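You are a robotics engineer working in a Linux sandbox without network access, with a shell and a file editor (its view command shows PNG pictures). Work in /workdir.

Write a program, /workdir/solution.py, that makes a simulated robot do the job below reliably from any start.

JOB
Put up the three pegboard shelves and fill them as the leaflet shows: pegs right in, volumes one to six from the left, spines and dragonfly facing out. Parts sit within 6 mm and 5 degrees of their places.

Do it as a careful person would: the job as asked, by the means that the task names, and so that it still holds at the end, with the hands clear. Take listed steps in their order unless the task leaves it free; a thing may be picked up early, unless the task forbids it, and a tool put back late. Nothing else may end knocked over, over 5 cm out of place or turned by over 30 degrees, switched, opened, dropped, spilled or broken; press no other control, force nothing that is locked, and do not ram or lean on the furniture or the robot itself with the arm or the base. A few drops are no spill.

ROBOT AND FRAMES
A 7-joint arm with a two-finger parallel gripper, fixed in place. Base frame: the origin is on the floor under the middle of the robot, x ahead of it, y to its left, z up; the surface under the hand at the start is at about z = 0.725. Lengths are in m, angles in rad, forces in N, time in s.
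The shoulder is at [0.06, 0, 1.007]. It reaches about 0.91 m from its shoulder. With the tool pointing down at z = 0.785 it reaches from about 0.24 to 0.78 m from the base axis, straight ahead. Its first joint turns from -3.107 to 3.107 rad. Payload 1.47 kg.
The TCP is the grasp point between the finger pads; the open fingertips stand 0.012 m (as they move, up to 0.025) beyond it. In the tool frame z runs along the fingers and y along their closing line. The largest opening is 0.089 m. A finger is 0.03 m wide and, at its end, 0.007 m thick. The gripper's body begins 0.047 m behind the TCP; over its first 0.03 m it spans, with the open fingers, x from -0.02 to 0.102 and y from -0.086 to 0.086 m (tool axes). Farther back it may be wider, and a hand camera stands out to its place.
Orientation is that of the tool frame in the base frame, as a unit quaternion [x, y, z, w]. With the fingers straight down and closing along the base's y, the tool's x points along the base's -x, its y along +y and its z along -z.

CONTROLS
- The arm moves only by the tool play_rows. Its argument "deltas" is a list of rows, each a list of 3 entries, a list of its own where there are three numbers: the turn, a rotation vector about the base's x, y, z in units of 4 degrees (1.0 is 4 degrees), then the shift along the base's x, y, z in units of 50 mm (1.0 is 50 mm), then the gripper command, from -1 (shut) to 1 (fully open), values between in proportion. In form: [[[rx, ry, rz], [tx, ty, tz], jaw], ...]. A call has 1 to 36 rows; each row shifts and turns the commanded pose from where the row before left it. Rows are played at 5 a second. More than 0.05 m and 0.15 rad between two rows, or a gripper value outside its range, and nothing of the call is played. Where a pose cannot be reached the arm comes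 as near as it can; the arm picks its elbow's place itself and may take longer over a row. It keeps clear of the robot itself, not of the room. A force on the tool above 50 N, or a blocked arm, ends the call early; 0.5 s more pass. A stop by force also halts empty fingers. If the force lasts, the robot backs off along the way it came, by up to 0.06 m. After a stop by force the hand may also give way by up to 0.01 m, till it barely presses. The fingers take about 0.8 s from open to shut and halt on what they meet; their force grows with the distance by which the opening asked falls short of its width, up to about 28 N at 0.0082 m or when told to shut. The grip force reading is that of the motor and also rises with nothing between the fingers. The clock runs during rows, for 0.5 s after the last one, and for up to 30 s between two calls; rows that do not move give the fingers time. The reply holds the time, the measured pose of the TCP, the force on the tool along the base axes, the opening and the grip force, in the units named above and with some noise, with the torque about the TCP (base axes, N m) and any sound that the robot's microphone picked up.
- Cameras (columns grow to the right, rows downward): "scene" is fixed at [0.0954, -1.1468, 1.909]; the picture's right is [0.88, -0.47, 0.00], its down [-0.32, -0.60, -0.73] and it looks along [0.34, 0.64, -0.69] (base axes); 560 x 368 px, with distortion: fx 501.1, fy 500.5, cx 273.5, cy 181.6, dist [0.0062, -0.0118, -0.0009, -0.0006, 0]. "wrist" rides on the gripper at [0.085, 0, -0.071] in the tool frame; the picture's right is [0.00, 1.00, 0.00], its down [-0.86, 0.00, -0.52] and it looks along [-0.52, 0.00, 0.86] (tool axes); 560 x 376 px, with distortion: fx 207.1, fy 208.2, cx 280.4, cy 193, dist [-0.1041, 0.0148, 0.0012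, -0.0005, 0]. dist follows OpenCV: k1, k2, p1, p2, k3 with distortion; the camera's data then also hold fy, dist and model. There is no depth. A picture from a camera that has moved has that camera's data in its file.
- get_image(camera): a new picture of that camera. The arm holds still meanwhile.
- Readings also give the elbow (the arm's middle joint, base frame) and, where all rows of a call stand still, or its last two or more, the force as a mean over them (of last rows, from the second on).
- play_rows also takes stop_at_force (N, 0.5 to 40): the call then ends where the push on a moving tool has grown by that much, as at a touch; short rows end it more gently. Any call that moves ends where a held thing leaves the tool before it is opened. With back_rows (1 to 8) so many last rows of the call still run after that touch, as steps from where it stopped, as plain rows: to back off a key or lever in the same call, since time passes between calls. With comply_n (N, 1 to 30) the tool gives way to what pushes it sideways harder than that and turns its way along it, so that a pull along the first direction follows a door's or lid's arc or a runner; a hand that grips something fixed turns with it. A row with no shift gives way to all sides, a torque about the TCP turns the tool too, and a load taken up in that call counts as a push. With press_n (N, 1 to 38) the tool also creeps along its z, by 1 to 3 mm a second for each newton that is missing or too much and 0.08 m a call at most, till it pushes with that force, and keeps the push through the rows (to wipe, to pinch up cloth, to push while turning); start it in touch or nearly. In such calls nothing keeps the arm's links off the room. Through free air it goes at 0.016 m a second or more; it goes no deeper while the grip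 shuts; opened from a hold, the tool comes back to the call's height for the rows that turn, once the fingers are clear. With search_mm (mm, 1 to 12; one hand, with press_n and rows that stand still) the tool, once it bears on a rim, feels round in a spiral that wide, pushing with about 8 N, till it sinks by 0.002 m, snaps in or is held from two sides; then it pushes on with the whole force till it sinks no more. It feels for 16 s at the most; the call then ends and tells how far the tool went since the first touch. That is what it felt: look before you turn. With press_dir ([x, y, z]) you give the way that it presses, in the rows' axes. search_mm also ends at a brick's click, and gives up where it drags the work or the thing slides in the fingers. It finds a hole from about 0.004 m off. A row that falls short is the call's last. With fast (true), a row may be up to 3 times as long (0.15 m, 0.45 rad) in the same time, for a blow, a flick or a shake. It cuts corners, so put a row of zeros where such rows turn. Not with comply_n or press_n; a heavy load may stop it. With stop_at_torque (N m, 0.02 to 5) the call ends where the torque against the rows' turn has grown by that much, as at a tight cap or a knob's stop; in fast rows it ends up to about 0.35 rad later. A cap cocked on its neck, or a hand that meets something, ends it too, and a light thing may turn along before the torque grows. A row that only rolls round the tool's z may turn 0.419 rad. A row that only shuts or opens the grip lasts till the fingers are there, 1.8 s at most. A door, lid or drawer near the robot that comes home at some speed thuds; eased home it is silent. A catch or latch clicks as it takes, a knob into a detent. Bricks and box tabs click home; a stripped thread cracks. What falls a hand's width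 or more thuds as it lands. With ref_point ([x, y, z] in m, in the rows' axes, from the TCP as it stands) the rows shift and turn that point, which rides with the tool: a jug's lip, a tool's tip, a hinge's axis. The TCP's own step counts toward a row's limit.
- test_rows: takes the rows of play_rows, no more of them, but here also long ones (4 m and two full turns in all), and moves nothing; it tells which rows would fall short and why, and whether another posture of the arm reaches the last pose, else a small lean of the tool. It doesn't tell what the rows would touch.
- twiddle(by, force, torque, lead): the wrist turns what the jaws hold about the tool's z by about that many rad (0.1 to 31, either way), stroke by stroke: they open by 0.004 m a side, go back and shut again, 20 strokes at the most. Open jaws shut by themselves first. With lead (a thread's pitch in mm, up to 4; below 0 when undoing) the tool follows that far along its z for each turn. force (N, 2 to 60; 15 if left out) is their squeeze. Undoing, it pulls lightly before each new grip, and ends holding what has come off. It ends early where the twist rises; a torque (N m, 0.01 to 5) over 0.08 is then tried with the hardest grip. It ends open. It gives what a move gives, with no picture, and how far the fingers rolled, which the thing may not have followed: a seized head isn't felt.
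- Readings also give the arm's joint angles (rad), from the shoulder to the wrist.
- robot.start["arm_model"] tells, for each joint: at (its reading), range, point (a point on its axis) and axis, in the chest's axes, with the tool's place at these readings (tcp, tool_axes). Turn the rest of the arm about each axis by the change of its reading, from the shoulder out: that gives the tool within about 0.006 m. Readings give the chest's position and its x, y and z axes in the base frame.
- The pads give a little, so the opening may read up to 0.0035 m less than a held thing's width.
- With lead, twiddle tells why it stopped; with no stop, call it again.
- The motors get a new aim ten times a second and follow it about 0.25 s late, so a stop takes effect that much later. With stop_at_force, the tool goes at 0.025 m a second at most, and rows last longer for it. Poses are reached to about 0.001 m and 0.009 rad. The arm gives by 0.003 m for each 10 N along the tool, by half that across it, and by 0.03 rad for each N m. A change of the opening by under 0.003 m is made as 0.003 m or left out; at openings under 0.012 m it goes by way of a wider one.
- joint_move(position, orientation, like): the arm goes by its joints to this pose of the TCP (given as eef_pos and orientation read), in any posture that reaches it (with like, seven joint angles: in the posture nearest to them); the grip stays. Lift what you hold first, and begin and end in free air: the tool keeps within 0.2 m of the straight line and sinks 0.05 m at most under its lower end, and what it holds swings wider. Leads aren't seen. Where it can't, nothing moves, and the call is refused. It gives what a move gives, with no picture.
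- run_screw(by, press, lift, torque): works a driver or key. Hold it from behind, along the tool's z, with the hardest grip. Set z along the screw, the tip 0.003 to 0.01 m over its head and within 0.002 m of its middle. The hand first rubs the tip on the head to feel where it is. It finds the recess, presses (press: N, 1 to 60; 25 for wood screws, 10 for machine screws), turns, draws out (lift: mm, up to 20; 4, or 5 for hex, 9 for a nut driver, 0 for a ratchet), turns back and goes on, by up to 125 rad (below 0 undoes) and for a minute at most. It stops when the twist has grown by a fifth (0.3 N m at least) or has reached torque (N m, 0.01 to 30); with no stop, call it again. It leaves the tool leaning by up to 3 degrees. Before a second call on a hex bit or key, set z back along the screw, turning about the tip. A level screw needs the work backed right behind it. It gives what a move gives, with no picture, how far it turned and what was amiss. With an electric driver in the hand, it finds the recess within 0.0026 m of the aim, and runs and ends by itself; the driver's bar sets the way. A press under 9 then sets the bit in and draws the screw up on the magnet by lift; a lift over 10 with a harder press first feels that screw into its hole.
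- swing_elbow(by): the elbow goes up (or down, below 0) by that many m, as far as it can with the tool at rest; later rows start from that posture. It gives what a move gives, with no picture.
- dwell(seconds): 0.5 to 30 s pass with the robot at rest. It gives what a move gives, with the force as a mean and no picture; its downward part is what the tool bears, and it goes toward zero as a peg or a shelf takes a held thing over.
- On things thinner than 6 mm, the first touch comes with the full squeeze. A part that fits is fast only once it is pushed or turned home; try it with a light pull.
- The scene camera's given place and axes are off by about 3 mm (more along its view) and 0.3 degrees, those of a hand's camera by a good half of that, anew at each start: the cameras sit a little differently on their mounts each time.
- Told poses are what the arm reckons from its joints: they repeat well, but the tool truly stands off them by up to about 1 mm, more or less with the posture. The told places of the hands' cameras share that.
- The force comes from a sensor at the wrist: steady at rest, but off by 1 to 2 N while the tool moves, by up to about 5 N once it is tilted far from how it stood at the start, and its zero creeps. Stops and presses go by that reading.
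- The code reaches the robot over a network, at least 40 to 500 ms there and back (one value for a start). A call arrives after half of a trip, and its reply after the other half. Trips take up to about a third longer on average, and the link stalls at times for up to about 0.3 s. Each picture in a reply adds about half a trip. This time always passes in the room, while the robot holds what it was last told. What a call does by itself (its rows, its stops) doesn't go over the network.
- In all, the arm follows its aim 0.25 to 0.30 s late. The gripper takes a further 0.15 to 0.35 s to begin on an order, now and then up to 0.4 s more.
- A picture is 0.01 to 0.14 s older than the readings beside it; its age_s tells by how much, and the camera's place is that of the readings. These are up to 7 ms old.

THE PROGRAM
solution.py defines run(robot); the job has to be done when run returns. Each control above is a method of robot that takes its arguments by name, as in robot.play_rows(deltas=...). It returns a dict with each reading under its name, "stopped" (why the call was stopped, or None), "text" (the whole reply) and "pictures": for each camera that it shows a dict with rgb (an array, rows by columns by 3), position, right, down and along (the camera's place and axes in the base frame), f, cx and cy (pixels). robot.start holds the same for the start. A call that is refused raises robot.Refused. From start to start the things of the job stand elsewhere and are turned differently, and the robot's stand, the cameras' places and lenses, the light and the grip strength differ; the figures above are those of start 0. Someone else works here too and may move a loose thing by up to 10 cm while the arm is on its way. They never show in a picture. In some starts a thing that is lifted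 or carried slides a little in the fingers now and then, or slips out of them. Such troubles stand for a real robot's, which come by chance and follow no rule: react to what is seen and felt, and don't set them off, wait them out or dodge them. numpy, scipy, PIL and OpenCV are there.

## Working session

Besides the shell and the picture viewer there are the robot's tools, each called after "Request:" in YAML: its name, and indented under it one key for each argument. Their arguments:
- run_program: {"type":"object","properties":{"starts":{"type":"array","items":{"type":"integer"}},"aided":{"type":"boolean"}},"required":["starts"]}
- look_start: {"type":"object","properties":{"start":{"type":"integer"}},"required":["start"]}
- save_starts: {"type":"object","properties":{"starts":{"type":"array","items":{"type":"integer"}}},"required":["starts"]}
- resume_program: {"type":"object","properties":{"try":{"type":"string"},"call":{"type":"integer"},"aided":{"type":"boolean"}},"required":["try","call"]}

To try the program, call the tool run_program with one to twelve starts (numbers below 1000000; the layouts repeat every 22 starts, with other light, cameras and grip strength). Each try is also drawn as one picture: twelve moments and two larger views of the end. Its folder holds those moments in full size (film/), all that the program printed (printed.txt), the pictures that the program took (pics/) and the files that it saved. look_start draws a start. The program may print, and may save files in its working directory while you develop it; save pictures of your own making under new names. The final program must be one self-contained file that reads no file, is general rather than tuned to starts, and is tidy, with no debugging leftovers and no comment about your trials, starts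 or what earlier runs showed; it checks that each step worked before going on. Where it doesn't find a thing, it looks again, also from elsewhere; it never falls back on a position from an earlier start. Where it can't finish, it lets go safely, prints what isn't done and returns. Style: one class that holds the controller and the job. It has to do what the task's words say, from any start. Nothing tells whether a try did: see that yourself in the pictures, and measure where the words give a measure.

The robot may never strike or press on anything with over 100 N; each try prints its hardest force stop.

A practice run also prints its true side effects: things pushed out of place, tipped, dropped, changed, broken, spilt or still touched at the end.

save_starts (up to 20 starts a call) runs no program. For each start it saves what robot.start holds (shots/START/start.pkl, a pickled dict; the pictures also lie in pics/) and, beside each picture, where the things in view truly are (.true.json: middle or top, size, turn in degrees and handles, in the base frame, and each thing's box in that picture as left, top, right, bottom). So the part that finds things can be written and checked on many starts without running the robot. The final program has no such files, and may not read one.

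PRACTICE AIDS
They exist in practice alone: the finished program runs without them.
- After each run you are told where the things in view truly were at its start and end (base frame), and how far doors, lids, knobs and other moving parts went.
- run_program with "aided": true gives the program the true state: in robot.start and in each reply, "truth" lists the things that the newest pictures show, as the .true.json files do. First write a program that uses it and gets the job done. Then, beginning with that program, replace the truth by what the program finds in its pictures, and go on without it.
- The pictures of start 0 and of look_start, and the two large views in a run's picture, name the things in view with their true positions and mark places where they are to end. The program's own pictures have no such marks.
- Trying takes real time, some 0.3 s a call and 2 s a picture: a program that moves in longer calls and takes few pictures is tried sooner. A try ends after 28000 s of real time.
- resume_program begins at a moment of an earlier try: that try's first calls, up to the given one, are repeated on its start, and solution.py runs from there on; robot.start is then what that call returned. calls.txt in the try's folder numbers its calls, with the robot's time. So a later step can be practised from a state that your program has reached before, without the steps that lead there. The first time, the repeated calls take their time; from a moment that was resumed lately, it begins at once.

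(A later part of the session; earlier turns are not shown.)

```bash
cd /workdir && wc -l src/*.py && ls
```

```text
   447 src/a_head.py
   358 src/b_init.py
   201 src/c_vision.py
   132 src/d_search.py
    74 src/d_seek.py
   100 src/e_survey.py
   266 src/f_plan.py
   134 src/g_check.py
   179 src/h_handle.py
   140 src/j_job.py
    39 src/y_dev.py
     5 src/z_tail.py
  2075 total
build.py
dev.py
ev.sh
fuse0.py
kin.py
leaf_stack.py
leaf_stack2.py
lg.sh
lib_explore.py
meas1.py
meas2.py
meas3.py
mk_carries.py
mk_grips.py
mk_layouts.py
mk_seeks.py
mont.py
old
pics
plan_all.sh
plan_leaf.py
plan_look.py
plot.py
resume.py
runs
shots
solution.py
src
start0
t_arm.py
t_be.py
t_be2.py
t_cal.py
t_cal2.py
t_dbg.py
t_dbg2.py
t_det.py
t_furn.py
t_grip.py
t_pick.py
t_pick2.py
t_pick3.py
t_plan.py
t_push.py
t_track.py
t_track.sh
tmp
viz.py
x_drop.py
x_mu.py
```

```bash
cd /workdir && cat src/a_head.py
```

```text
"""Puts up three pegboard shelves and fills them as the leaflet shows.

Everything is found with the wrist camera by fitting edge models of the parts.
Motions are planned against a world of boxes, and each step is checked by eye
or by touch before the next one begins.

A pose is a 4x4 matrix. A box is a pose whose last row holds its half sizes.
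A part's own frame lies at its middle and matches the pegboard's frame when
the part is in its place: x into the pegboard, y to the left, z up.
"""
import functools
import heapq
import itertools
from types import SimpleNamespace as Record

import cv2
import numpy as np
from scipy.optimize import linear_sum_assignment
from scipy.spatial.transform import Rotation

MM = 0.001
DEG = np.pi / 180
TABLE = 0.725
TABLE_EDGE = -0.618
CELL = 0.002
VOXEL = 0.004
OPENING = 0.0889
CRUISE = 0.93
PAD = 0.009
LEVER = 0.3
SAG = 2 * DEG
WRIST = 0.275
EASY_REACH = 0.665
FULL_REACH = 0.72
ARM_MARGIN = 0.008
EX, EY, EZ = np.eye(3)


def unit(v):
    return v / (np.linalg.norm(v, axis=-1, keepdims=True) + 1e-12)


def shift(x=0.0, y=0.0, z=0.0):
    T = np.eye(4)
    T[:3, 3] = x if np.ndim(x) else (x, y, z)
    return T


def turn(rotvec):
    T = np.eye(4)
    T[:3, :3] = Rotation.from_rotvec(rotvec).as_matrix()
    return T


def inverse(T):
    out = np.eye(4)
    out[:3, :3] = T[:3, :3].T
    out[:3, 3] = -T[:3, :3].T @ T[:3, 3]
    return out


def twisted(T, twist):
    """The pose shifted by twist[:3] and turned about its origin by twist[3:]."""
    out = turn(twist[3:]) @ T
    out[:3, 3] = T[:3, 3] + twist[:3]
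    return out


def twist_between(A, B):
    return np.r_[B[:3, 3] - A[:3, 3], Rotation.from_matrix(B[:3, :3] @ A[:3, :3].T).as_rotvec()]


def carried(T, points):
    return points @ T[:3, :3].T + T[:3, 3]


def heading(T):
    return np.arctan2(T[1, 0], T[0, 0])


def slant(tilt, yaw=0.0):
    """The tool leaning from straight down toward the yaw, camera on the far side."""
    return turn(EZ * yaw) @ turn(-EY * tilt) @ np.diag([1.0, -1.0, -1.0, 1.0])


def attitude(down):
    """The least turn that makes a direction point down."""
    axis = np.cross(down, -EZ)
    return turn((unit(axis) if axis.any() else EX) * np.arccos(-unit(down)[2]))


def moved(T, x=0.0, y=0.0, z=0.0):
    return shift(x, y, z) @ T


def raised(T, height):
    """The pose, lifted to the height if it is lower."""
    return moved(T, z=max(0.0, height - T[2, 3]))


def boxes_mm(*spans):
    """Boxes from rows of x0, x1, y0, y1, z0, z1 in mm."""
    spans = np.array(spans, float).reshape(-1, 3, 2) * MM
    out = np.tile(np.eye(4), (len(spans), 1, 1))
    out[:, :3, 3] = spans.mean(2)
    out[:, 3, :3] = np.abs(np.diff(spans)[..., 0]) / 2
    return out


def posed(T, boxes):
    """The boxes carried to a pose, or to each of a stack of poses."""
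    T = T[..., None, :, :]
    out = np.empty(np.broadcast_shapes(T.shape, boxes.shape))
    out[..., :3, :] = T[..., :3, :3] @ boxes[..., :3, :]
    out[..., :3, 3] += T[..., :3, 3]
    out[..., 3, :] = boxes[..., 3, :]
    return out


def corners(box):
    return carried(box, np.array(list(itertools.product((-1, 1), repeat=3))) * box[3, :3])


def box_gaps(first, second, far=0.05):
    """For each box of second, its least distance from the boxes of first, up to far."""
    first = first.reshape(-1, 4, 4)
    offset = np.einsum('bji,abj->abi', second[:, :3, :3], first[:, None, :3, 3] - second[:, :3, 3])
    rough = np.linalg.norm(np.maximum(np.abs(offset) - second[:, 3, :3], 0), axis=2)
    a, b = np.nonzero(rough - np.linalg.norm(first[:, 3, :3], axis=1)[:, None] < far)
    t, ha, hb = offset[a, b], first[a, 3, :3], second[b, 3, :3]
    R = second[b, :3, :3].transpose(0, 2, 1) @ first[a, :3, :3]
    A = np.abs(R)
    along_b = np.abs(t) - hb - np.einsum('nij,nj->ni', A, ha)
    along_a = np.abs(np.einsum('nij,ni->nj', R, t)) - ha - np.einsum('nij,ni->nj', A, hb)
    u, v = [1, 2, 0], [2, 0, 1]
    across = (np.abs(t[:, v, None] * R[:, u] - t[:, u, None] * R[:, v])
              - hb[:, u, None] * A[:, v] - hb[:, v, None] * A[:, u]
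              - ha[:, None, u] * A[:, :, v] - ha[:, None, v] * A[:, :, u])
    gap = np.where(A < 0.9999, across / np.sqrt(np.maximum(1 - R * R, 1e-6)), -1).max((1, 2), initial=-1)
    for along in (along_a, along_b):
        apart = np.linalg.norm(np.maximum(along, 0), axis=1)
        gap = np.maximum(gap, np.where(apart > 0, apart, along.max(1, initial=-1)))
    out = np.full(len(second), far)
    np.minimum.at(out, b, gap)
    return out


def sight(eye, points, boxes):
    """What share of the way from the eye to each of the points is free of the boxes."""
    origin = np.einsum('bji,bj->bi', boxes[:, :3, :3], eye - boxes[:, :3, 3])[:, None]
    ray = (points - eye) @ boxes[:, :3, :3] + 1e-12
    reach = boxes[:, None, 3, :3] / np.abs(ray)
    enter, leave = (-origin / ray - reach).max(2), (-origin / ray + reach).min(2)
    return np.where((enter < leave) & (enter > 0), enter, 1).min(0, initial=1)


def edge(a, b, n1, n2, smooth=False, step=6.0):
    """Samples of an edge given in mm: point, direction, two face normals, smoothness."""
    a, b = np.array(a, float), np.array(b, float)
    count = max(1, int(round(np.linalg.norm(b - a) / step)))
    points = a + (np.arange(count)[:, None] + 0.5) / count * (b - a)
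    return np.c_[points * MM, np.tile(np.r_[unit(b - a), n1, n2, smooth], (count, 1))]


def showing(edges, toward, least):
    """Which edge samples show from the given directions, and along which lines they then run."""
    first, second, smooth = (edges[:, 6:9] * toward).sum(1), (edges[:, 9:12] * toward).sum(1), edges[:, 12] > 0
    contour = unit(np.cross(edges[:, 6:9] + edges[:, 9:12], toward))
    return (np.where(smooth, first * second < 0, np.maximum(first, second) > least),
            np.where(smooth[:, None], contour, edges[:, 3:6]))


def outline(points, normal, step=6.0):
    """Edge samples of a closed figure drawn on a face."""
    return np.vstack([edge(a, b, normal, normal, step=step) for a, b in zip(points, np.roll(points, -1, 0))])


def prism(profile, depth, step=6.0):
    """Edge samples of a profile (y, z; anticlockwise) drawn out along x."""
    ring = np.c_[np.zeros(len(profile)), profile]
    following = np.roll(ring, -1, 0)
    normals = unit(np.cross(following - ring, EX))
    end, parts = EX * depth / 2, []
    for a, b, n, before in zip(ring, following, normals, np.roll(normals, 1, 0)):
        parts.append(edge(a - end, a + end, n, before, n @ before > 0.9, step))
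        parts += [edge(a + side * end, b + side * end, n, side * EX, step=step) for side in (-1, 1)]
    return np.vstack(parts)


def cuboid(x, y, z, step=6.0):
    return prism(np.array([(-y, -z), (y, -z), (y, z), (-y, z)]) / 2, x, step)


def lathe(profile, sides=24, step=4.0):
    """Edge samples of a profile (radius, z; from the foot up) turned about z."""
    profile = np.array(profile, float)
    slopes = unit(np.diff(profile, axis=0))
    half, parts = np.pi / sides, []

    def at(angle, radius, z):
        return np.array([radius * np.cos(angle), radius * np.sin(angle), z])

    for angle, k in itertools.product(np.arange(sides) * 2 * half, range(1, len(slopes))):
        (dr0, dz0), (dr, dz) = slopes[k - 1], slopes[k]
        parts.append(edge(at(angle - half, *profile[k]), at(angle + half, *profile[k]),
                          at(angle, dz0, -dr0), at(angle, dz, -dr), dr0 * dr + dz0 * dz > 0.7, 20))
        if abs(dz) > 0.1:
            parts.append(edge(at(angle, *profile[k]), at(angle, *profile[k + 1]),
                              at(angle - half, dz, -dr), at(angle + half, dz, -dr), True, step))
    return np.vstack(parts)


def circle(radius, count):
    angles = np.arange(count) * 2 * np.pi / count
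    return radius * np.c_[np.cos(angles), np.sin(angles)]


def grid_mm(xs, ys, zs):
    return np.array(list(itertools.product(xs, ys, zs)), float) * MM


def part_kind(size, edges, patches, top=None, yaws=(0,), slack=(6, 5), rest=None, height=None, **more):
    """A kind of part, given in mm and degrees.

    patches: surface points and their normal, by name, for colour checks.
    top: height, length and width of the rectangle that it shows from above.
    yaws, slack: the turns to try at a spot, and the range of the fit from each.
    rest, height: its attitude and the height of its middle as it is handed out.
    """
    x, y, z = np.array(size) / 2
    return Record(half=np.array([x, y, z]) * MM, box=boxes_mm((-x, x, -y, y, -z, z)), edges=edges, patches=patches,
                  top=top and np.array(top) * MM, yaws=np.array(yaws) * DEG, slack=(slack[0] * MM, slack[1] * DEG),
                  rest=np.eye(4) if rest is None else rest, height=(height or z) * MM, **more)


def board_kind(length, groove):
    notch = [(-11, -8), (-6, -3), (6, -3), (11, -8)]
    profile = [(y + dy, z) for y in (-groove, groove) for dy, z in notch]
    profile += [(length / 2, -8), (length / 2, 8), (-length / 2, 8), (-length / 2, -8)]
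    return part_kind((105, length, 16), prism(np.array(profile, float), 105, 8),
                     {'body': (grid_mm([-52], range(-60, 61, 15), [2]), -EX)}, top=(111, length, 16), yaws=(0, 180),
                     slack=(6, 2), rest=turn(-EZ * np.pi / 2) @ turn(EY * np.pi / 2), height=58.5, groove=groove * MM)


def book_edges():
    """The covers, which are open at the fore-edge, and the three faces of the page block."""
    covers = cuboid(90, 22, 130, 8)
    parts = [covers[(covers[:, 0] < 0.0449) | (np.abs(covers[:, 4]) < 0.5)]]
    for s in (-1, 1):
        parts += [edge((-42.5, y, 63 * s), (43, y, 63 * s), s * EZ, s * EZ, step=5) for y in (-9, 9)]
        parts += [edge((-42.5, -8, 63 * s), (-42.5, 8, 63 * s), s * EZ, s * EZ, step=2.5),
                  edge((43, -8, 63 * s), (43, 8, 63 * s), s * EZ, EX, step=2),
                  edge((43, 9 * s, -63), (43, 9 * s, 63), EX, EX, step=8)]
    return np.vstack(parts)


QUARTER = np.linspace(0, np.pi / 2, 15)
CORE = grid_mm((-6, 0, 6), (-6, 0, 6), [0])
KINDS = {
    'peg': part_kind(
        (147, 19, 19), lathe([(0, -73.5), (7.3, -73.5), (9.5, -70), (9.5, 70), (7.3, 73.5), (0, 73.5)],
                             step=8)[:, [2, 0, 1, 5, 3, 4, 8, 6, 7, 11, 9, 10, 12]],
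        {'body': (grid_mm(range(-60, 61, 15), [0], [0]), None)}, top=(21, 147, 19), slack=(6, 3), height=21),
    'short board': board_kind(150, 40),
    'long board': board_kind(290, 120),
    'book': part_kind(
        (90, 22, 130),
        book_edges(),
        {'body': (grid_mm(range(-35, 36, 10), (-3, 3), [63]), EZ),
         'left': (grid_mm((-35, -20, 20, 35), [11], (-20, 0, 45, 55)), EY),
         'right': (grid_mm((-35, -20, 20, 35), [-11], (-20, 0, 45, 55)), -EY),
         'spine': (grid_mm([-45], (-4, 0, 4), range(-30, 56, 8)), -EX),
         'pages': (grid_mm([43], (-4, 0, 4), range(-30, 56, 8)), EX)}, top=(128, 86, 19)),
    'bookend': part_kind(
        (48, 40, 80), prism(np.vstack([(-20, -40), np.c_[40 * np.cos(QUARTER) - 20, 80 * np.sin(QUARTER) - 40]]), 48, 5),
        {'body': (np.vstack([CORE * 2 - (0, 0.002, z) for z in (0, 0.02)]), None)},
        yaws=range(0, 360, 30), slack=(14, 17)),
    'frame': part_kind(
        (22, 68, 88),
        np.vstack([cuboid(22, 68, 88, 5),
                   outline([(-11, -27.5, -37.5), (-11, 27.5, -37.5), (-11, 27.5, 37.5), (-11, -27.5, 37.5)], -EX)]),
        {'body': (grid_mm((-4, 4), range(-24, 25, 12), [44]), EZ),
         'picture': (grid_mm([-11], (-18, -10, 10, 18), (-20, -10, 26, 30)), -EX),
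         'back': (grid_mm([11], (-18, -10, 10, 18), (-20, -10, 26, 30)), EX)}, top=(88, 68, 22), yaws=(90, 270)),
    'vase': part_kind(
        (46, 46, 95), lathe([(0, -47.5), (16.5, -47.5), (22.7, -34), (23, -10), (10.7, 22), (10.7, 43), (11.5, 47),
                             (8, 47.5), (0, 0)]),
        {'body': (np.vstack([CORE * 2 - (0, 0, z) for z in (0.01, 0.025)]), None)}, slack=(16, 0)),
    'plant': part_kind(
        (49, 49, 80), lathe([(0, -40), (18.5, -40), (24.7, 10), (0, 10)]),
        {'body': (CORE * 2 - (0, 0, 0.025), None), 'leaves': (CORE + (0, 0, 0.028), None)}, slack=(16, 0)),
}


def grasp(point, tilt, yaw, width, cost):
    """A way to hold a part, given in mm and degrees: the tool's pose in the part's frame."""
    return Record(T=shift(np.array(point) * MM) @ slant(tilt * DEG, yaw * DEG), width=width * MM, cost=cost)


def lead(tilt):
    """How far, in mm, a finger's foremost corner stands ahead of the TCP."""
    return 24 * np.sin(tilt * DEG) + 15.5 * np.cos(tilt * DEG)


def board_grasps(offsets):
    """Holds by the front edge, with the fingers on the two faces."""
    return [Record(T=shift(x * MM, y * MM) @ turn(EZ * yaw * DEG) @ turn(EY * np.pi / 2) @ turn(EZ * roll * DEG),
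                   width=0.016, cost=abs(yaw) / 40 + abs(y) / 25 + cost)
            for x, cost in ((-23, 0), (-37, 1.5)) for y in offsets for yaw in (0, 15, -15, 30, -30) for roll in (90, -90)]


# The holds with which a part can be put in its place.
FINAL_GRASPS = {
    'peg': [grasp((-17, 0, 13), tilt, 0, 19, abs(tilt - 48) / 15) for tilt in (40, 48, 56)],
    'short board': board_grasps([0]),
    'long board': board_grasps([0, -20, 20, -40, 40]),
    'book': [grasp((-15 - lead(tilt), 0, z), tilt, 0, 22, abs(tilt - 25) / 40 + (z - 34) / 15)
             for tilt in (5, 18, 30, 45, 58) for z in (34, 46)],
    'bookend': [grasp((-17 * way, -1, z), tilt, 90 - 90 * way, 39, abs(tilt - 56) / 30 + (z + 6) / 15)
                for way in (1, -1) for tilt, z in ((45, -6), (56, -6), (68, -6), (45, 4), (56, 4), (68, 2), (75, 4))],
    'frame': [grasp((-5, 0, z), tilt, 0, 68, abs(tilt - 52) / 30 + z / 20) for tilt in (52, 62) for z in (2, 16)],
    'vase': [grasp((-4, 0, z), tilt, 0, 22, cost) for tilt, z, cost in ((50, 46, 0), (60, 42, 0.3), (72, 38, 0.8),
                                                                        (38, 48, 0.3))],
    'plant': [grasp((-7, 0, z), tilt, 0, 48, cost) for tilt, z, cost in ((55, 0, 0), (65, -2, 0.3), (42, 2, 0.3))],
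}
# Where else a part may be pinched: the fingers' closing line, the width along it, and the pads' middle with its cost.
PINCHES = {
    'peg': [(EY, 19, {(0, 0, 0): 0})],
    'short board': [(EZ, 16, {(0, 0, 0): 0, (-25, 0, 0): 0.5, (25, 0, 0): 0.5, (0, -50, 0): 1, (0, 50, 0): 1})],
    'long board': [(EZ, 16, {(x, y, 0): abs(y) / 25 + 0.3 for x in (-20, 20) for y in (-30, 0, 30)})],
    'book': [(EY, 22, {(x, 0, z): abs(x) / 50 + {0: 0, 42: 0.6, 65: 3}[abs(z)]
                       for x in (-26, 0, 26) for z in (-42, 0, 42, 65)})],
    'bookend': [(EX, 48, {(0, -4, -12): 0, (0, -5, 8): 0.7}), (EY, 39, {(0, -1, -14): 0.7, (0, -2, 4): 2})],
    'frame': [(EY, 68, {(0, 0, 0): 0, (0, 0, 22): 0.4, (0, 0, -22): 0.4}),
              (EX, 22, {(0, 0, 0): 0, (0, 0, 22): 0.4, (0, -22, 22): 1, (0, 22, 22): 1})],
    'vase': [(EY, 23, {(0, 0, 39): 0.3}), (EY, 46, {(0, 0, -12): 0.6})],
    'plant': [(EY, 48, {(0, 0, -4): 0})],
}
# How far, in degrees and either way, the closing fingers may turn and tip a part that cannot be taken square.
TWISTS = {'book': ((12, 0), (24, 0), (20, 12), (28, 22)), 'bookend': ((14, 0), (26, 0)), 'frame': ((12, 0), (24, 0))}
# Where a part is set down when the fingers have no room at its place, to be pushed home from there:
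# mm toward the pegboard, mm along its own y, and the cost.
STANDOFFS = {'book': ((-34, 0, 3), (-42, 0, 4)), 'bookend': ((0, 30, 3), (-20, 30, 5))}
# By how much the fingers open wider than a part: if there is room, and where there is little.
ROOMS = (0.016, 0.010, 0.006)
# Where, in turn, a peg's tip feels for its hole: to the left and up.
PECKS = np.vstack([(0, 0), circle(2.6, 4)[[3, 1, 0, 2]], circle(5, 10)]) * MM
# Turns about its own z that leave a part looking the same.
SYMMETRY = {'peg': 2, 'short board': 2, 'long board': 2, 'vase': 18, 'plant': 18}
# The directions that can point down when a part rests on a level surface.
STANCES = dict.fromkeys(KINDS, (-EZ, EZ, -EX, EX, -EY, EY)) | {
    'peg': (-EZ,), 'bookend': (-EZ, -EY, -EX, EX, unit(EY + 0.28 * EZ)), 'vase': (-EZ, EY, unit(EY + 0.2 * EZ)),
    'plant': (-EZ, unit(EY - 0.12 * EZ))}
# Half turns that leave the box round a part as it is, and the parts whose outline they keep.
FLIPS = [np.eye(4)] + [turn(axis * np.pi) for axis in (EX, EY, EZ)]
SLABS = ('book', 'frame', 'short board', 'long board')
# The directions into which edges in space are sorted.
LINES = np.vstack([np.c_[circle(np.cos(rise * DEG), count), np.full(count, np.sin(rise * DEG))][:used]
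                   for rise, count, used in ((0, 24, 12), (25, 14, 14), (52, 9, 9), (90, 1, 1))])
COVERS = np.log([(45, 65, 125), (50, 95, 62), (145, 45, 45), (205, 195, 165), (35, 115, 115), (95, 62, 45)])

# The leaflet, step by step: name, kind, place of the middle in the pegboard's frame (mm), turn (degrees).
LEAFLET = (
    [(f'peg {k + 1}', 'peg', (-37.5, y, z), 0)
     for k, (y, z) in enumerate(((280, 165), (200, 165), (120, 85), (-120, 85), (-200, 245), (-280, 245)))]
    + [('long board', 'long board', (-53.5, 0, 97.5), 0), ('left board', 'short board', (-53.5, 240, 177.5), 0),
       ('right board', 'short board', (-53.5, -240, 257.5), 0), ('left bookend', 'bookend', (-53, 90, 145.5), 0)]
    + [(f'volume {k + 1}', 'book', (-53, 58 - 23.2 * k, 170.5), 0) for k in range(6)]
    + [('right bookend', 'bookend', (-53, -90, 145.5), 180), ('plant', 'plant', (-53.5, -240, 305.5), 0),
       ('frame', 'frame', (-38, 270, 229.5), 0), ('vase', 'vase', (-58.4, 200, 233), 0)])

HOLE_ROWS = 85 + 80 * np.arange(3)
HOLE_COLUMNS = 80 * np.arange(8) - 280
PEGBOARD_EDGES = np.vstack([outline(np.c_[np.zeros(12), circle(10.2, 12) + (y, z)], -EX)
                            for y in HOLE_COLUMNS for z in HOLE_ROWS])

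# The fixed surroundings in the pegboard's frame: the pegboard, its two feet, the wall to its left
# with the window sill, the wall behind it, and the leaflet's easel.
FURNITURE = np.concatenate([
    boxes_mm((0, 40, -320, 320, 0, 331), (-206, 0, 94, 136, 0, 8), (-206, 0, -136, -94, 0, 8),
             (-1500, 400, 494, 700, 0, 1200), (-1500, -375, 412, 500, 135, 195), (130, 400, -1200, 500, 0, 1200)),
    posed(shift(-0.125, 0, 0) @ turn(EY * 37 * DEG), boxes_mm((0, 120, -820, -315, 0, 330)))])
# The room that parts may take up before they have been seen.
CLUTTER = boxes_mm((-620, 100, -600, 490, 0, 135))
# What holds a peg or a board as it is handed out, in the part's frame.
HOLDERS = {'peg': boxes_mm((-47, -33, -27, 27, -21, -4), (33, 47, -27, 27, -21, -4)),
           'short board': boxes_mm((24, 58.5, -17, 17, -21, 21)), 'long board': boxes_mm((24, 58.5, -80, 80, -21, 21))}
# Flat areas that have not the table's colour: the mat, and the floor beyond the table's front edge.
NOT_TABLE = boxes_mm((-620, 130, -1200, -508, 0, 3), (-1500, -612, -1200, 500, -2, 1))

# The robot's own stand, shoulder and post, and its links as (joint that carries it, joint at its origin,
# joint axes that are its y and z, extent).
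OWN_BASE = boxes_mm((-200, 190, -170, 170, 0, 745), (-30, 150, -90, 90, 745, 930), (-150, -65, 125, 215, 745, 1800))
ARM_LINKS = [(3, 3, 3, 4, (-60, 60, -100, 100, -60, 60)), (4, 4, 5, 4, (-52, 52, -52, 52, -330, -130)),
             (4, 4, 5, 4, (-48, 48, -92, 92, -130, 48)), (5, 4, 5, 6, (-122, 45, -48, 48, -70, 45))]
# How far, in m, a way through the air may be drawn up and in toward the robot.
DETOURS = ((0, 0), (0.03, 0.03), (0, 0.08), (0.07, 0.07), (0.03, 0.15), (0.12, 0.04), (0.12, 0.15), (0.2, 0.2))
# From where a spot is looked at for something lost: degrees round it and from above.
SEARCH_SIDES = ((-55, 35), (-55, 12), (0, 5), (55, 12), (55, 35), (0, 40))
SETBACKS = 8
HAND_MARGINS = np.array([1.5, 1.5, 2] * 2 + [4] * 8) * MM
CAMERA = np.array([0.085, 0, -0.071])


def hand_boxes(width):
    """The gripper in the tool frame at an opening: six finger boxes, then its body, then the camera."""
    w = width / MM / 2
    tip = np.interp(2 * w, (0, 22, 44, 66, 89), (25, 24.2, 22, 18, 12))
    wide = np.interp(2 * w, (0, 22, 44, 89), (50, 60, 70, 86))
    fingers = [span for s in (-1, 1) for span in (
        (-15.5, 15.5, s * w, s * (w + 7.5), tip - 12, tip),
        (-15.5, 15.5, s * w, s * (w + 13), tip - 42, tip - 12),
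        (-12, 12, s * (w + 1), s * (w + 20), -50, tip - 42))]
    return boxes_mm(*fingers, (-9, 9, -w - 33, w + 33, -60, tip - 55), (-9, 9, -wide, wide, -88, -52),
                    (-25, 25, -50, 50, -70, -47), (-37, 37, -50, 50, -155, -70), (-60, -37, -18, 18, -122, -84),
                    (-42, 42, -56, 42, -235, -155), (35, 90, -12, 12, -132, -95), (76, 107, -22, 22, -102, -66))


@functools.lru_cache(maxsize=None)
def downs(kind):
    """Directions in a part's frame that stand for all ways in which it can lean."""
    if kind == 'peg':
        return np.insert(circle(1, 48)[:13], 1, 0, axis=1)
    if kind in ('vase', 'plant'):
        return np.insert(circle(1, 36)[:19, ::-1], 0, 0, axis=1)
    count = 500 if kind in SLABS else 220
    z, angle = np.linspace(-1, 1, count), np.arange(count) * np.pi * (3 - np.sqrt(5))
    found = np.c_[np.sqrt(1 - z * z)[:, None] * np.c_[np.cos(angle), np.sin(angle)], z]
    return found[(found[:, :2] >= 0).all(1)] if kind in SLABS else found


def body_gap(hold, kind):
    """How far the gripper's body stays off the box round the part that it holds."""
    return box_gaps(posed(hold.T, hand_boxes(hold.width)[7:]), KINDS[kind].box)[0]


@functools.lru_cache(maxsize=None)
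def grasps(kind, final):
    """The final holds of a kind, or those and its pinches from all sides, each as deep as the gripper allows."""
    found = [hold for hold in FINAL_GRASPS[kind] if body_gap(hold, kind) > 0.003]
    for line, width, middles in () if final else PINCHES[kind]:
        for middle, angle, roll in itertools.product(middles, np.arange(0, 360, 15) * DEG, (0, np.pi)):
            T = shift(np.array(middle) * MM) @ turn(line * angle) @ turn(np.cross(EY, line) * np.pi / 2) @ turn(EZ * roll)
            holds = (Record(T=T @ shift(z=-PAD - back), width=width * MM, cost=middles[middle] + 15 * back)
                     for back in np.arange(0, 0.021 if middle != (0, 0, 0) or width > 30 else 0.04, 0.004))
            found += itertools.islice((hold for hold in holds if body_gap(hold, kind) > 0.009), 1)
    return found
```

```bash
cd /workdir && cat src/b_init.py
```

```text
class ShelfJob:
    """The arm's controller, the eye and the job itself. A step that fails raises RuntimeError."""

    def __init__(self, robot):
        self.robot = robot
        self.random = np.random.default_rng(0)
        self.mount = np.eye(4)
        self.cast = np.zeros(3)
        self.masks = {}
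        self.board = None
        self.fixed = np.concatenate([boxes_mm((190, 1200, -1500, 800, 600, TABLE / MM)), OWN_BASE])
        self.things = []
        self.stuck = set()
        self.held = None
        self.doubt = None
        self.jaw = 1.0
        self.read_arm(robot.start)
        self.note(robot.start)
        self.planned = self.q

    # -------------------------------------------------------------- kinematics

    def read_arm(self, start):
        model = start['arm_model']
        chest = np.eye(4)
        chest[:3] = np.c_[np.transpose(start['chest axes']), start['chest position']]
        self.joints_at, self.limits = np.array(model['at']), np.array(model['range']).T
        self.points = carried(chest, np.array(model['point']))
        self.axes = unit(np.array(model['axis']) @ chest[:3, :3].T)
        self.screws = np.zeros((7, 4, 4))
        self.screws[:, :3, :3] = np.cross(np.eye(3), self.axes[:, None])
        self.screws[:, :3, 3] = np.cross(self.points, self.axes)
        self.tool_at = chest @ shift(model['tcp']) @ turn(
            Rotation.from_matrix(np.transpose(model['tool_axes'])).as_rotvec())
        links = []
        for _, origin, y, z, span in ARM_LINKS:
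            frame = shift(self.points[origin])
            frame[:3, :3] = np.c_[np.cross(self.axes[y], self.axes[z]), self.axes[y], self.axes[z]]
            links.append(posed(frame, boxes_mm(span)))
        self.link_boxes = links

    def chain(self, q):
        """The motion of each link for a stack of postures."""
        angle = (np.atleast_2d(q) - self.joints_at).T[..., None, None]
        steps = (np.eye(4) + np.sin(angle) * self.screws[:, None]
                 + (1 - np.cos(angle)) * (self.screws @ self.screws)[:, None])
        return np.array(list(itertools.accumulate(steps, np.matmul)))

    def tool_of(self, q):
        return self.chain(q)[6] @ self.tool_at

    def jacobian(self, q):
        links = self.chain(q)
        tool = links[6] @ self.tool_at
        axes = np.einsum('jnab,jb->nja', links[..., :3, :3], self.axes)
        points = np.einsum('jnab,jb->nja', links[..., :3, :3], self.points) + links[..., :3, 3].swapaxes(0, 1)
        return tool, np.concatenate([np.cross(axes, tool[:, None, :3, 3] - points), LEVER * axes], 2).swapaxes(1, 2)

    def solve(self, T, q, rounds):
        """Steps a stack of postures toward a tool pose by the least joint motion; tells which got there."""
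        for _ in range(rounds + 1):
            tool, J = self.jacobian(q)
            miss = np.c_[T[:3, 3] - tool[:, :3, 3],
                         LEVER * Rotation.from_matrix(T[:3, :3] @ tool[:, :3, :3].swapaxes(1, 2)).as_rotvec()]
            there = np.linalg.norm(miss, axis=1) < 0.0005
            if there.all():
                break
            step = (J.swapaxes(1, 2) @ np.linalg.solve(J @ J.swapaxes(1, 2) + 1e-4 * np.eye(6), miss[..., None]))[..., 0]
            step *= np.minimum(1, 0.4 / (np.abs(step).max(1, keepdims=True) + 1e-9))
            q = np.clip(q + step, self.limits[0] + 0.04, self.limits[1] - 0.04)
        return q, there

    def strain(self, q):
        """A cost for postures near a joint's end, near a singularity or with the elbow swung far out."""
        room = np.minimum(q - self.limits[0], self.limits[1] - q)
        weakest = np.linalg.svd(self.jacobian(q)[1], compute_uv=False)[:, -1]
        return (6 * np.maximum(0.35 - room, 0).sum(1) + 40 * np.maximum(0.075 - weakest, 0)
                + 0.8 * np.maximum(np.abs(q[:, 2]) - 0.6, 0) + 2 * np.maximum(-0.9 - q[:, 1], 0))

    def arm_boxes(self, q):
        links = self.chain(q)
        return np.concatenate([posed(links[entry[0]], box) for entry, box in zip(ARM_LINKS, self.link_boxes)], 1)

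    # ------------------------------------------------------------------ motion

    def note(self, reply):
        self.T = shift(reply['eef_pos']) @ turn(Rotation.from_quat(reply['orientation']).as_rotvec())
        self.q = np.array(reply['joint angles'], float)
        self.force = np.array(reply['wrist_force'], float)
        self.width = reply['gripper_width']
        self.stopped = reply['stopped']
        self.reply = reply  #D
        return reply

    def row(self, twist=np.zeros(6)):
        return [(twist[3:] / (4 * DEG)).tolist(), (twist[:3] / 0.05).tolist(), self.jaw]

    def play(self, rows, **options):
        self.note(self.robot.play_rows(deltas=rows, **options))
        self.log('play', len(rows), options)  #D
        return not self.stopped

    def glide(self, path, step=0.03, **options):
        """Goes through the tool poses without a halt; false if something stopped the move."""
        poses = self.swept([self.T, *path], step)
        rows = [self.row(twist_between(a, b)) for a, b in zip(poses, poses[1:])]
        return all(self.play(rows[k:k + 36], **options) for k in range(0, len(rows), 36))

    def move(self, *path, **options):
        """Goes from one tool pose to the next in straight lines; false if something stopped the move."""
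        return all(self.glide([goal], **options) for goal in path)

    def arrive(self, T, step=0.03):
        """Moves to a pose in free air and takes out what is left of the error."""
        def distance():
            return np.linalg.norm(twist_between(self.T, T) * (1, 1, 1, 0.1, 0.1, 0.1))

        if distance() > 0.003 and not self.move(T, step=step):
            return False
        return distance() < 0.001 or self.move(twisted(self.T, 0.7 * twist_between(self.T, T)))

    def set_jaws(self, width):
        jaw = float(np.clip(2 * width / OPENING - 1, -1, 1))
        if jaw != self.jaw:
            self.jaw = jaw
            self.play([self.row()])
            for _ in range(2):
                if width > 0 and abs(self.width - width) > 0.003:
                    self.play([self.row()] * 2)

    def swing(self, q):
        """A joint move to a posture; false if it was refused or stopped."""
        T = self.tool_of(q)[0]
        try:
            self.note(self.robot.joint_move(position=T[:3, 3].tolist(), like=q.tolist(),
                                            orientation=Rotation.from_matrix(T[:3, :3]).as_quat().tolist()))
        except self.robot.Refused:
            self.log('refused', q.round(2), T[:3, 3].round(3))  #D
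            return False
        self.log('swing', 'like', q.round(2), 'off', np.abs(q - self.q).max().round(2))  #D
        return not self.stopped

    def look(self):
        reply = self.robot.get_image(camera='wrist')
        self.truth = reply.get('truth')  #D
        self.audit()  #D
        return self.view_from(reply['pictures']['wrist'])

    # --------------------------------------------------------------- clearance

    def world(self, *left_out):
        """All boxes but those of the given things, each with its thing's name if that may be set aside."""
        things = [thing for thing in self.things if thing.T is not None and thing is not self.held
                  and not any(thing is other for other in left_out)]
        return Record(boxes=np.concatenate([self.fixed] + [posed(thing.T, thing.shape.box) for thing in things]),
                      owners=[None] * len(self.fixed)
                      + [thing.name if thing.movable and thing.name not in self.stuck else None for thing in things])

    @staticmethod
    def swept(path, step=0.015):
        poses = [path[0]]
        for start, goal in zip(path, path[1:]):
            way = twist_between(start, goal)
            count = int(max(np.linalg.norm(way[:3]), np.linalg.norm(way[3:]) * LEVER) / step) + 1
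            poses += [twisted(start, way * (k + 1) / count) for k in range(count)]
        return np.array(poses)

    @staticmethod
    def judge(boxes, world, need=0.0):
        """What the boxes would touch (None stands for anything fixed), and a cost for near misses."""
        gaps = box_gaps(boxes, world.boxes, np.max(need) + 0.015) - need
        return {world.owners[k] for k in np.nonzero(gaps < 0)[0]}, float((1 - np.maximum(gaps, 0) / 0.015).sum())

    def hand_clash(self, path, width, world):
        hand = hand_boxes(width)
        hand[:, 3, :3] += HAND_MARGINS[:, None]
        return self.judge(posed(self.swept(path), hand), world)

    def airborne(self):
        """The hand and its load as boxes in the tool frame."""
        load = [posed(self.held.grip, self.held.shape.box)] if self.held else []
        return np.concatenate([hand_boxes(self.width)] + load)

    def follow(self, q, path):
        """The postures that rows along a path lead through, for a stack of first postures."""
        trail, fine = [], np.ones(len(q), bool)
        for T in self.swept(path, 0.03):
            before = q
            q, there = self.solve(T, q, 4)
            fine &= there & (np.abs(q - before).max(1) < 0.4)
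            trail.append(q)
            if not fine.any():
                break
        return np.stack(trail, 1), fine

    def trail_cost(self, trail, world):
        touched, near = self.judge(self.arm_boxes(trail), world, ARM_MARGIN)
        return touched, self.strain(trail).max() + 0.3 * near

    def postures(self, path, world, draws=40):
        """Postures at a path's first pose from which rows can follow it, as (blockers, cost, posture)."""
        key = max(path, key=lambda T: np.linalg.norm(carried(T, -0.25 * EZ) - self.points[1]))
        place = next(k for k, T in enumerate(path) if T is key)
        seeds = self.random.uniform([-0.7, -0.3, -0.5, 0.7, -2.9, -1.2, -2.5], [0.7, 0.8, 0.5, 2.0, 2.9, 2.0, 2.5],
                                    (draws, 7))
        seeds[::4, 4] *= 0.2
        seeds[:, 0] += np.arctan2(*(carried(key, -0.2 * EZ) - self.points[0])[1::-1])
        q, there = self.solve(key, np.vstack([self.q, self.planned, seeds]), 30)
        if not there.any():
            return []
        trail, fine = self.follow(q[there], path[place::-1])
        if not fine.any():
            return []
        trail, fine = self.follow(trail[fine, -1], path)
        trail, found = trail[fine], []
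        for each in trail:
            touched, cost = self.trail_cost(each, world)
            if None not in touched:
                found.append((touched, cost + 0.1 * np.abs(each[0] - self.q).sum(), each[0]))
        return sorted(found, key=lambda entry: 10 * len(entry[0]) + entry[1])

    @staticmethod
    def leeway(boxes, world, wanted):
        """The clearance to keep from each box of the world: as wanted, or less where the boxes are nearer already."""
        gaps = box_gaps(boxes, world.boxes)
        return np.minimum(wanted, np.minimum(0.7 * gaps, gaps - 0.001))

    def joint_line_clear(self, a, b, world, needs):
        line = np.linspace(a, b, int(np.abs(b - a).max() / 0.05) + 2)
        return not (self.judge(posed(self.tool_of(line), self.airborne()), world, needs[0])[0]
                    or self.judge(self.arm_boxes(line), world, needs[1])[0])

    def joint_route(self, goal, world):
        """Postures that lead to the goal by clear straight lines in joint space, or None."""
        ends = np.array([self.q, goal])
        needs = (self.leeway(posed(self.tool_of(ends), self.airborne()), world, 0.025),
                 self.leeway(self.arm_boxes(ends), world, 2 * ARM_MARGIN))
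        if self.joint_line_clear(*ends, world, needs):
            return [goal]
        for count in (1,) * 40 + (2,) * 80:
            share = np.linspace(0, 1, count + 2)[1:-1, None] if count == 1 else np.array([[0.1], [0.9]])
            vias = ends[0] + share * (ends[1] - ends[0]) + self.random.normal(0, 0.2, (count, 7))
            vias[:, 1] -= self.random.uniform(0.1, 0.8)
            vias[:, 3] += self.random.uniform(-0.4, 0.4)
            route = [self.q, *np.clip(vias, self.limits[0] + 0.15, self.limits[1] - 0.15), goal]
            if self.strain(np.array(route[1:-1])).max() < 3 and all(
                    self.joint_line_clear(a, b, world, needs) for a, b in zip(route, route[1:])):
                return route[1:]
        return None

    def next_leg(self, goal):
        """As much of the joint line to the goal as keeps the tool near its own straight line."""
        for share in (1, 0.7, 0.5, 0.35, 0.25):
            end = self.q + share * (goal - self.q)
            places = self.tool_of(np.linspace(self.q, end, 15))[:, :3, 3]
            if (np.linalg.norm(places - np.linspace(places[0], places[-1], 15), axis=1).max() < 0.14
                    and places[:, 2].min() > places[[0, -1], 2].min() - 0.035):
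                break
        return end

    def travel(self, goal, world):
        """Goes to a posture by joint moves, with a new route wherever the arm takes up another posture than asked."""
        route = self.joint_route(goal, world)
        for _ in range(20):
            if not route:
                return route is not None
            leg = self.next_leg(route[0])
            if not self.swing(leg):
                break
            if np.abs(self.q - leg).max() > 0.3:
                route = self.joint_route(goal, world)
            elif np.allclose(leg, route[0]):
                route = route[1:]
        return False

    def rows_cost(self, path, world):
        """What it costs the arm to follow a path by rows from its present posture; infinite if it cannot."""
        trail, fine = self.follow(self.q[None], [self.T] + path)
        touched, cost = self.trail_cost(trail[0], world) if fine[0] else (True, 0)
        return np.inf if touched else cost

    def routes(self, A, B, boxes, world):
        """The arcs round the shoulder on which boxes on the tool get clear from one pose to another, lowest first."""
        centre = shift(*self.points[0, :2])
        bearings = [np.arctan2(*(T[:2, 3] - centre[:2, 3])[::-1]) for T in (A, B)]
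        start, end = (turn(-EZ * bearing) @ inverse(centre) @ T for bearing, T in zip(bearings, (A, B)))
        ways = [twist_between(start, end)]
        angle = np.linalg.norm(ways[0][3:])
        if angle > 1.8:
            ways.append(np.r_[ways[0][:3], ways[0][3:] * (1 - 2 * np.pi / angle)])
        need = self.leeway(posed(np.array([A, B]), boxes), world, 0.03)
        count = 2 if np.linalg.norm(twist_between(A, B) * (1, 1, 1, LEVER, LEVER, LEVER)) < 0.15 else 8
        for (up, inward), way in itertools.product(DETOURS, ways):
            shares = np.arange(1, count + 1) / count
            route = [centre @ turn(EZ * np.interp(share, (0, 1), bearings))
                     @ moved(twisted(start, way * share), -inward * bump, 0, up * bump)
                     for share, bump in zip(shares, np.minimum(1, 4 * np.minimum(shares, 1 - shares)))]
            if not self.judge(posed(self.swept([A] + route, 0.025), boxes), world, need)[0]:
                yield route

    def go_by_rows(self, path, around, limit):
        """Goes to a path's first pose by rows, if that is clear and leaves the arm fit for the rest."""
        world, best = self.world(), None
        for route in itertools.islice(self.routes(self.T, path[0], self.airborne(), world), 5):
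            cost = max(self.rows_cost(route, world), self.rows_cost(route + path, around))
            if cost < limit:
                best, limit = route, cost - 0.5
                if cost < 1:
                    break
        if best is None:
            return False
        arrived = self.glide(best, 0.032 if self.held else 0.042)
        self.check_load()
        return arrived and self.rows_cost(path, around) < limit + 2.5

    def go_by_joints(self, path, around):
        """Goes to a path's first pose by joint moves, trying one sort of posture after another."""
        tried = []
        for touched, cost, q in self.postures(path, around, 160):
            if touched or len(tried) > 3 or any(np.abs(q - other).max() < 0.5 for other in tried):
                continue
            tried.append(q)
            arrived = self.travel(q, self.world())
            self.check_load()
            if arrived and self.rows_cost(path, around) < cost + 1.5:
                return True
        return False

    def rise(self, height):
        """Lifts the tool, and draws it in where the arm would be too stretched; false if it cannot."""
        world, inward = self.world(), unit((self.points[1] - self.T[:3, 3]) * (1, 1, 0))
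        need = np.minimum(self.leeway(posed(self.T, self.airborne()), world, 0.0), -0.002)
        for way in (EZ, unit(EZ + 0.5 * inward), unit(EZ + 1.5 * inward), inward):
            goal = moved(self.T, way * height)
            if (not self.judge(posed(self.swept([self.T, goal])[1:], self.airborne()), world, need)[0]
                    and self.rows_cost([goal], world) < 8):
                return self.move(goal, step=0.02)
        return False

    def go_to_start(self, path, thing=None):
        """Brings the tool to a path's first pose, in a posture from which rows can follow the path with the thing.

        A load goes by rows if it can. Joint moves need more room, so where refused they begin and end higher up.
        """
        around, inward = self.world(thing), unit((self.points[1] - path[0][:3, 3]) * (1, 1, 0))
        if self.go_by_rows(path, around, 7 if self.held else 1) or self.go_by_joints(path, around):
            return
        for height, back in ((0.06, 0.02), (0.1, 0.08), (0.16, 0.02), (0.2, 0.1)):
            entry = [moved(path[0], height * EZ + back * inward)] + path
            if self.T[2, 3] < TABLE + 0.4:
                self.rise(0.06)
                self.check_load()
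            if self.go_by_rows(path, around, 4):
                return
            if self.go_by_joints(entry, around) and self.move(path[0]):
                return
        self.check_load()
        raise RuntimeError('the arm found no way there')
```

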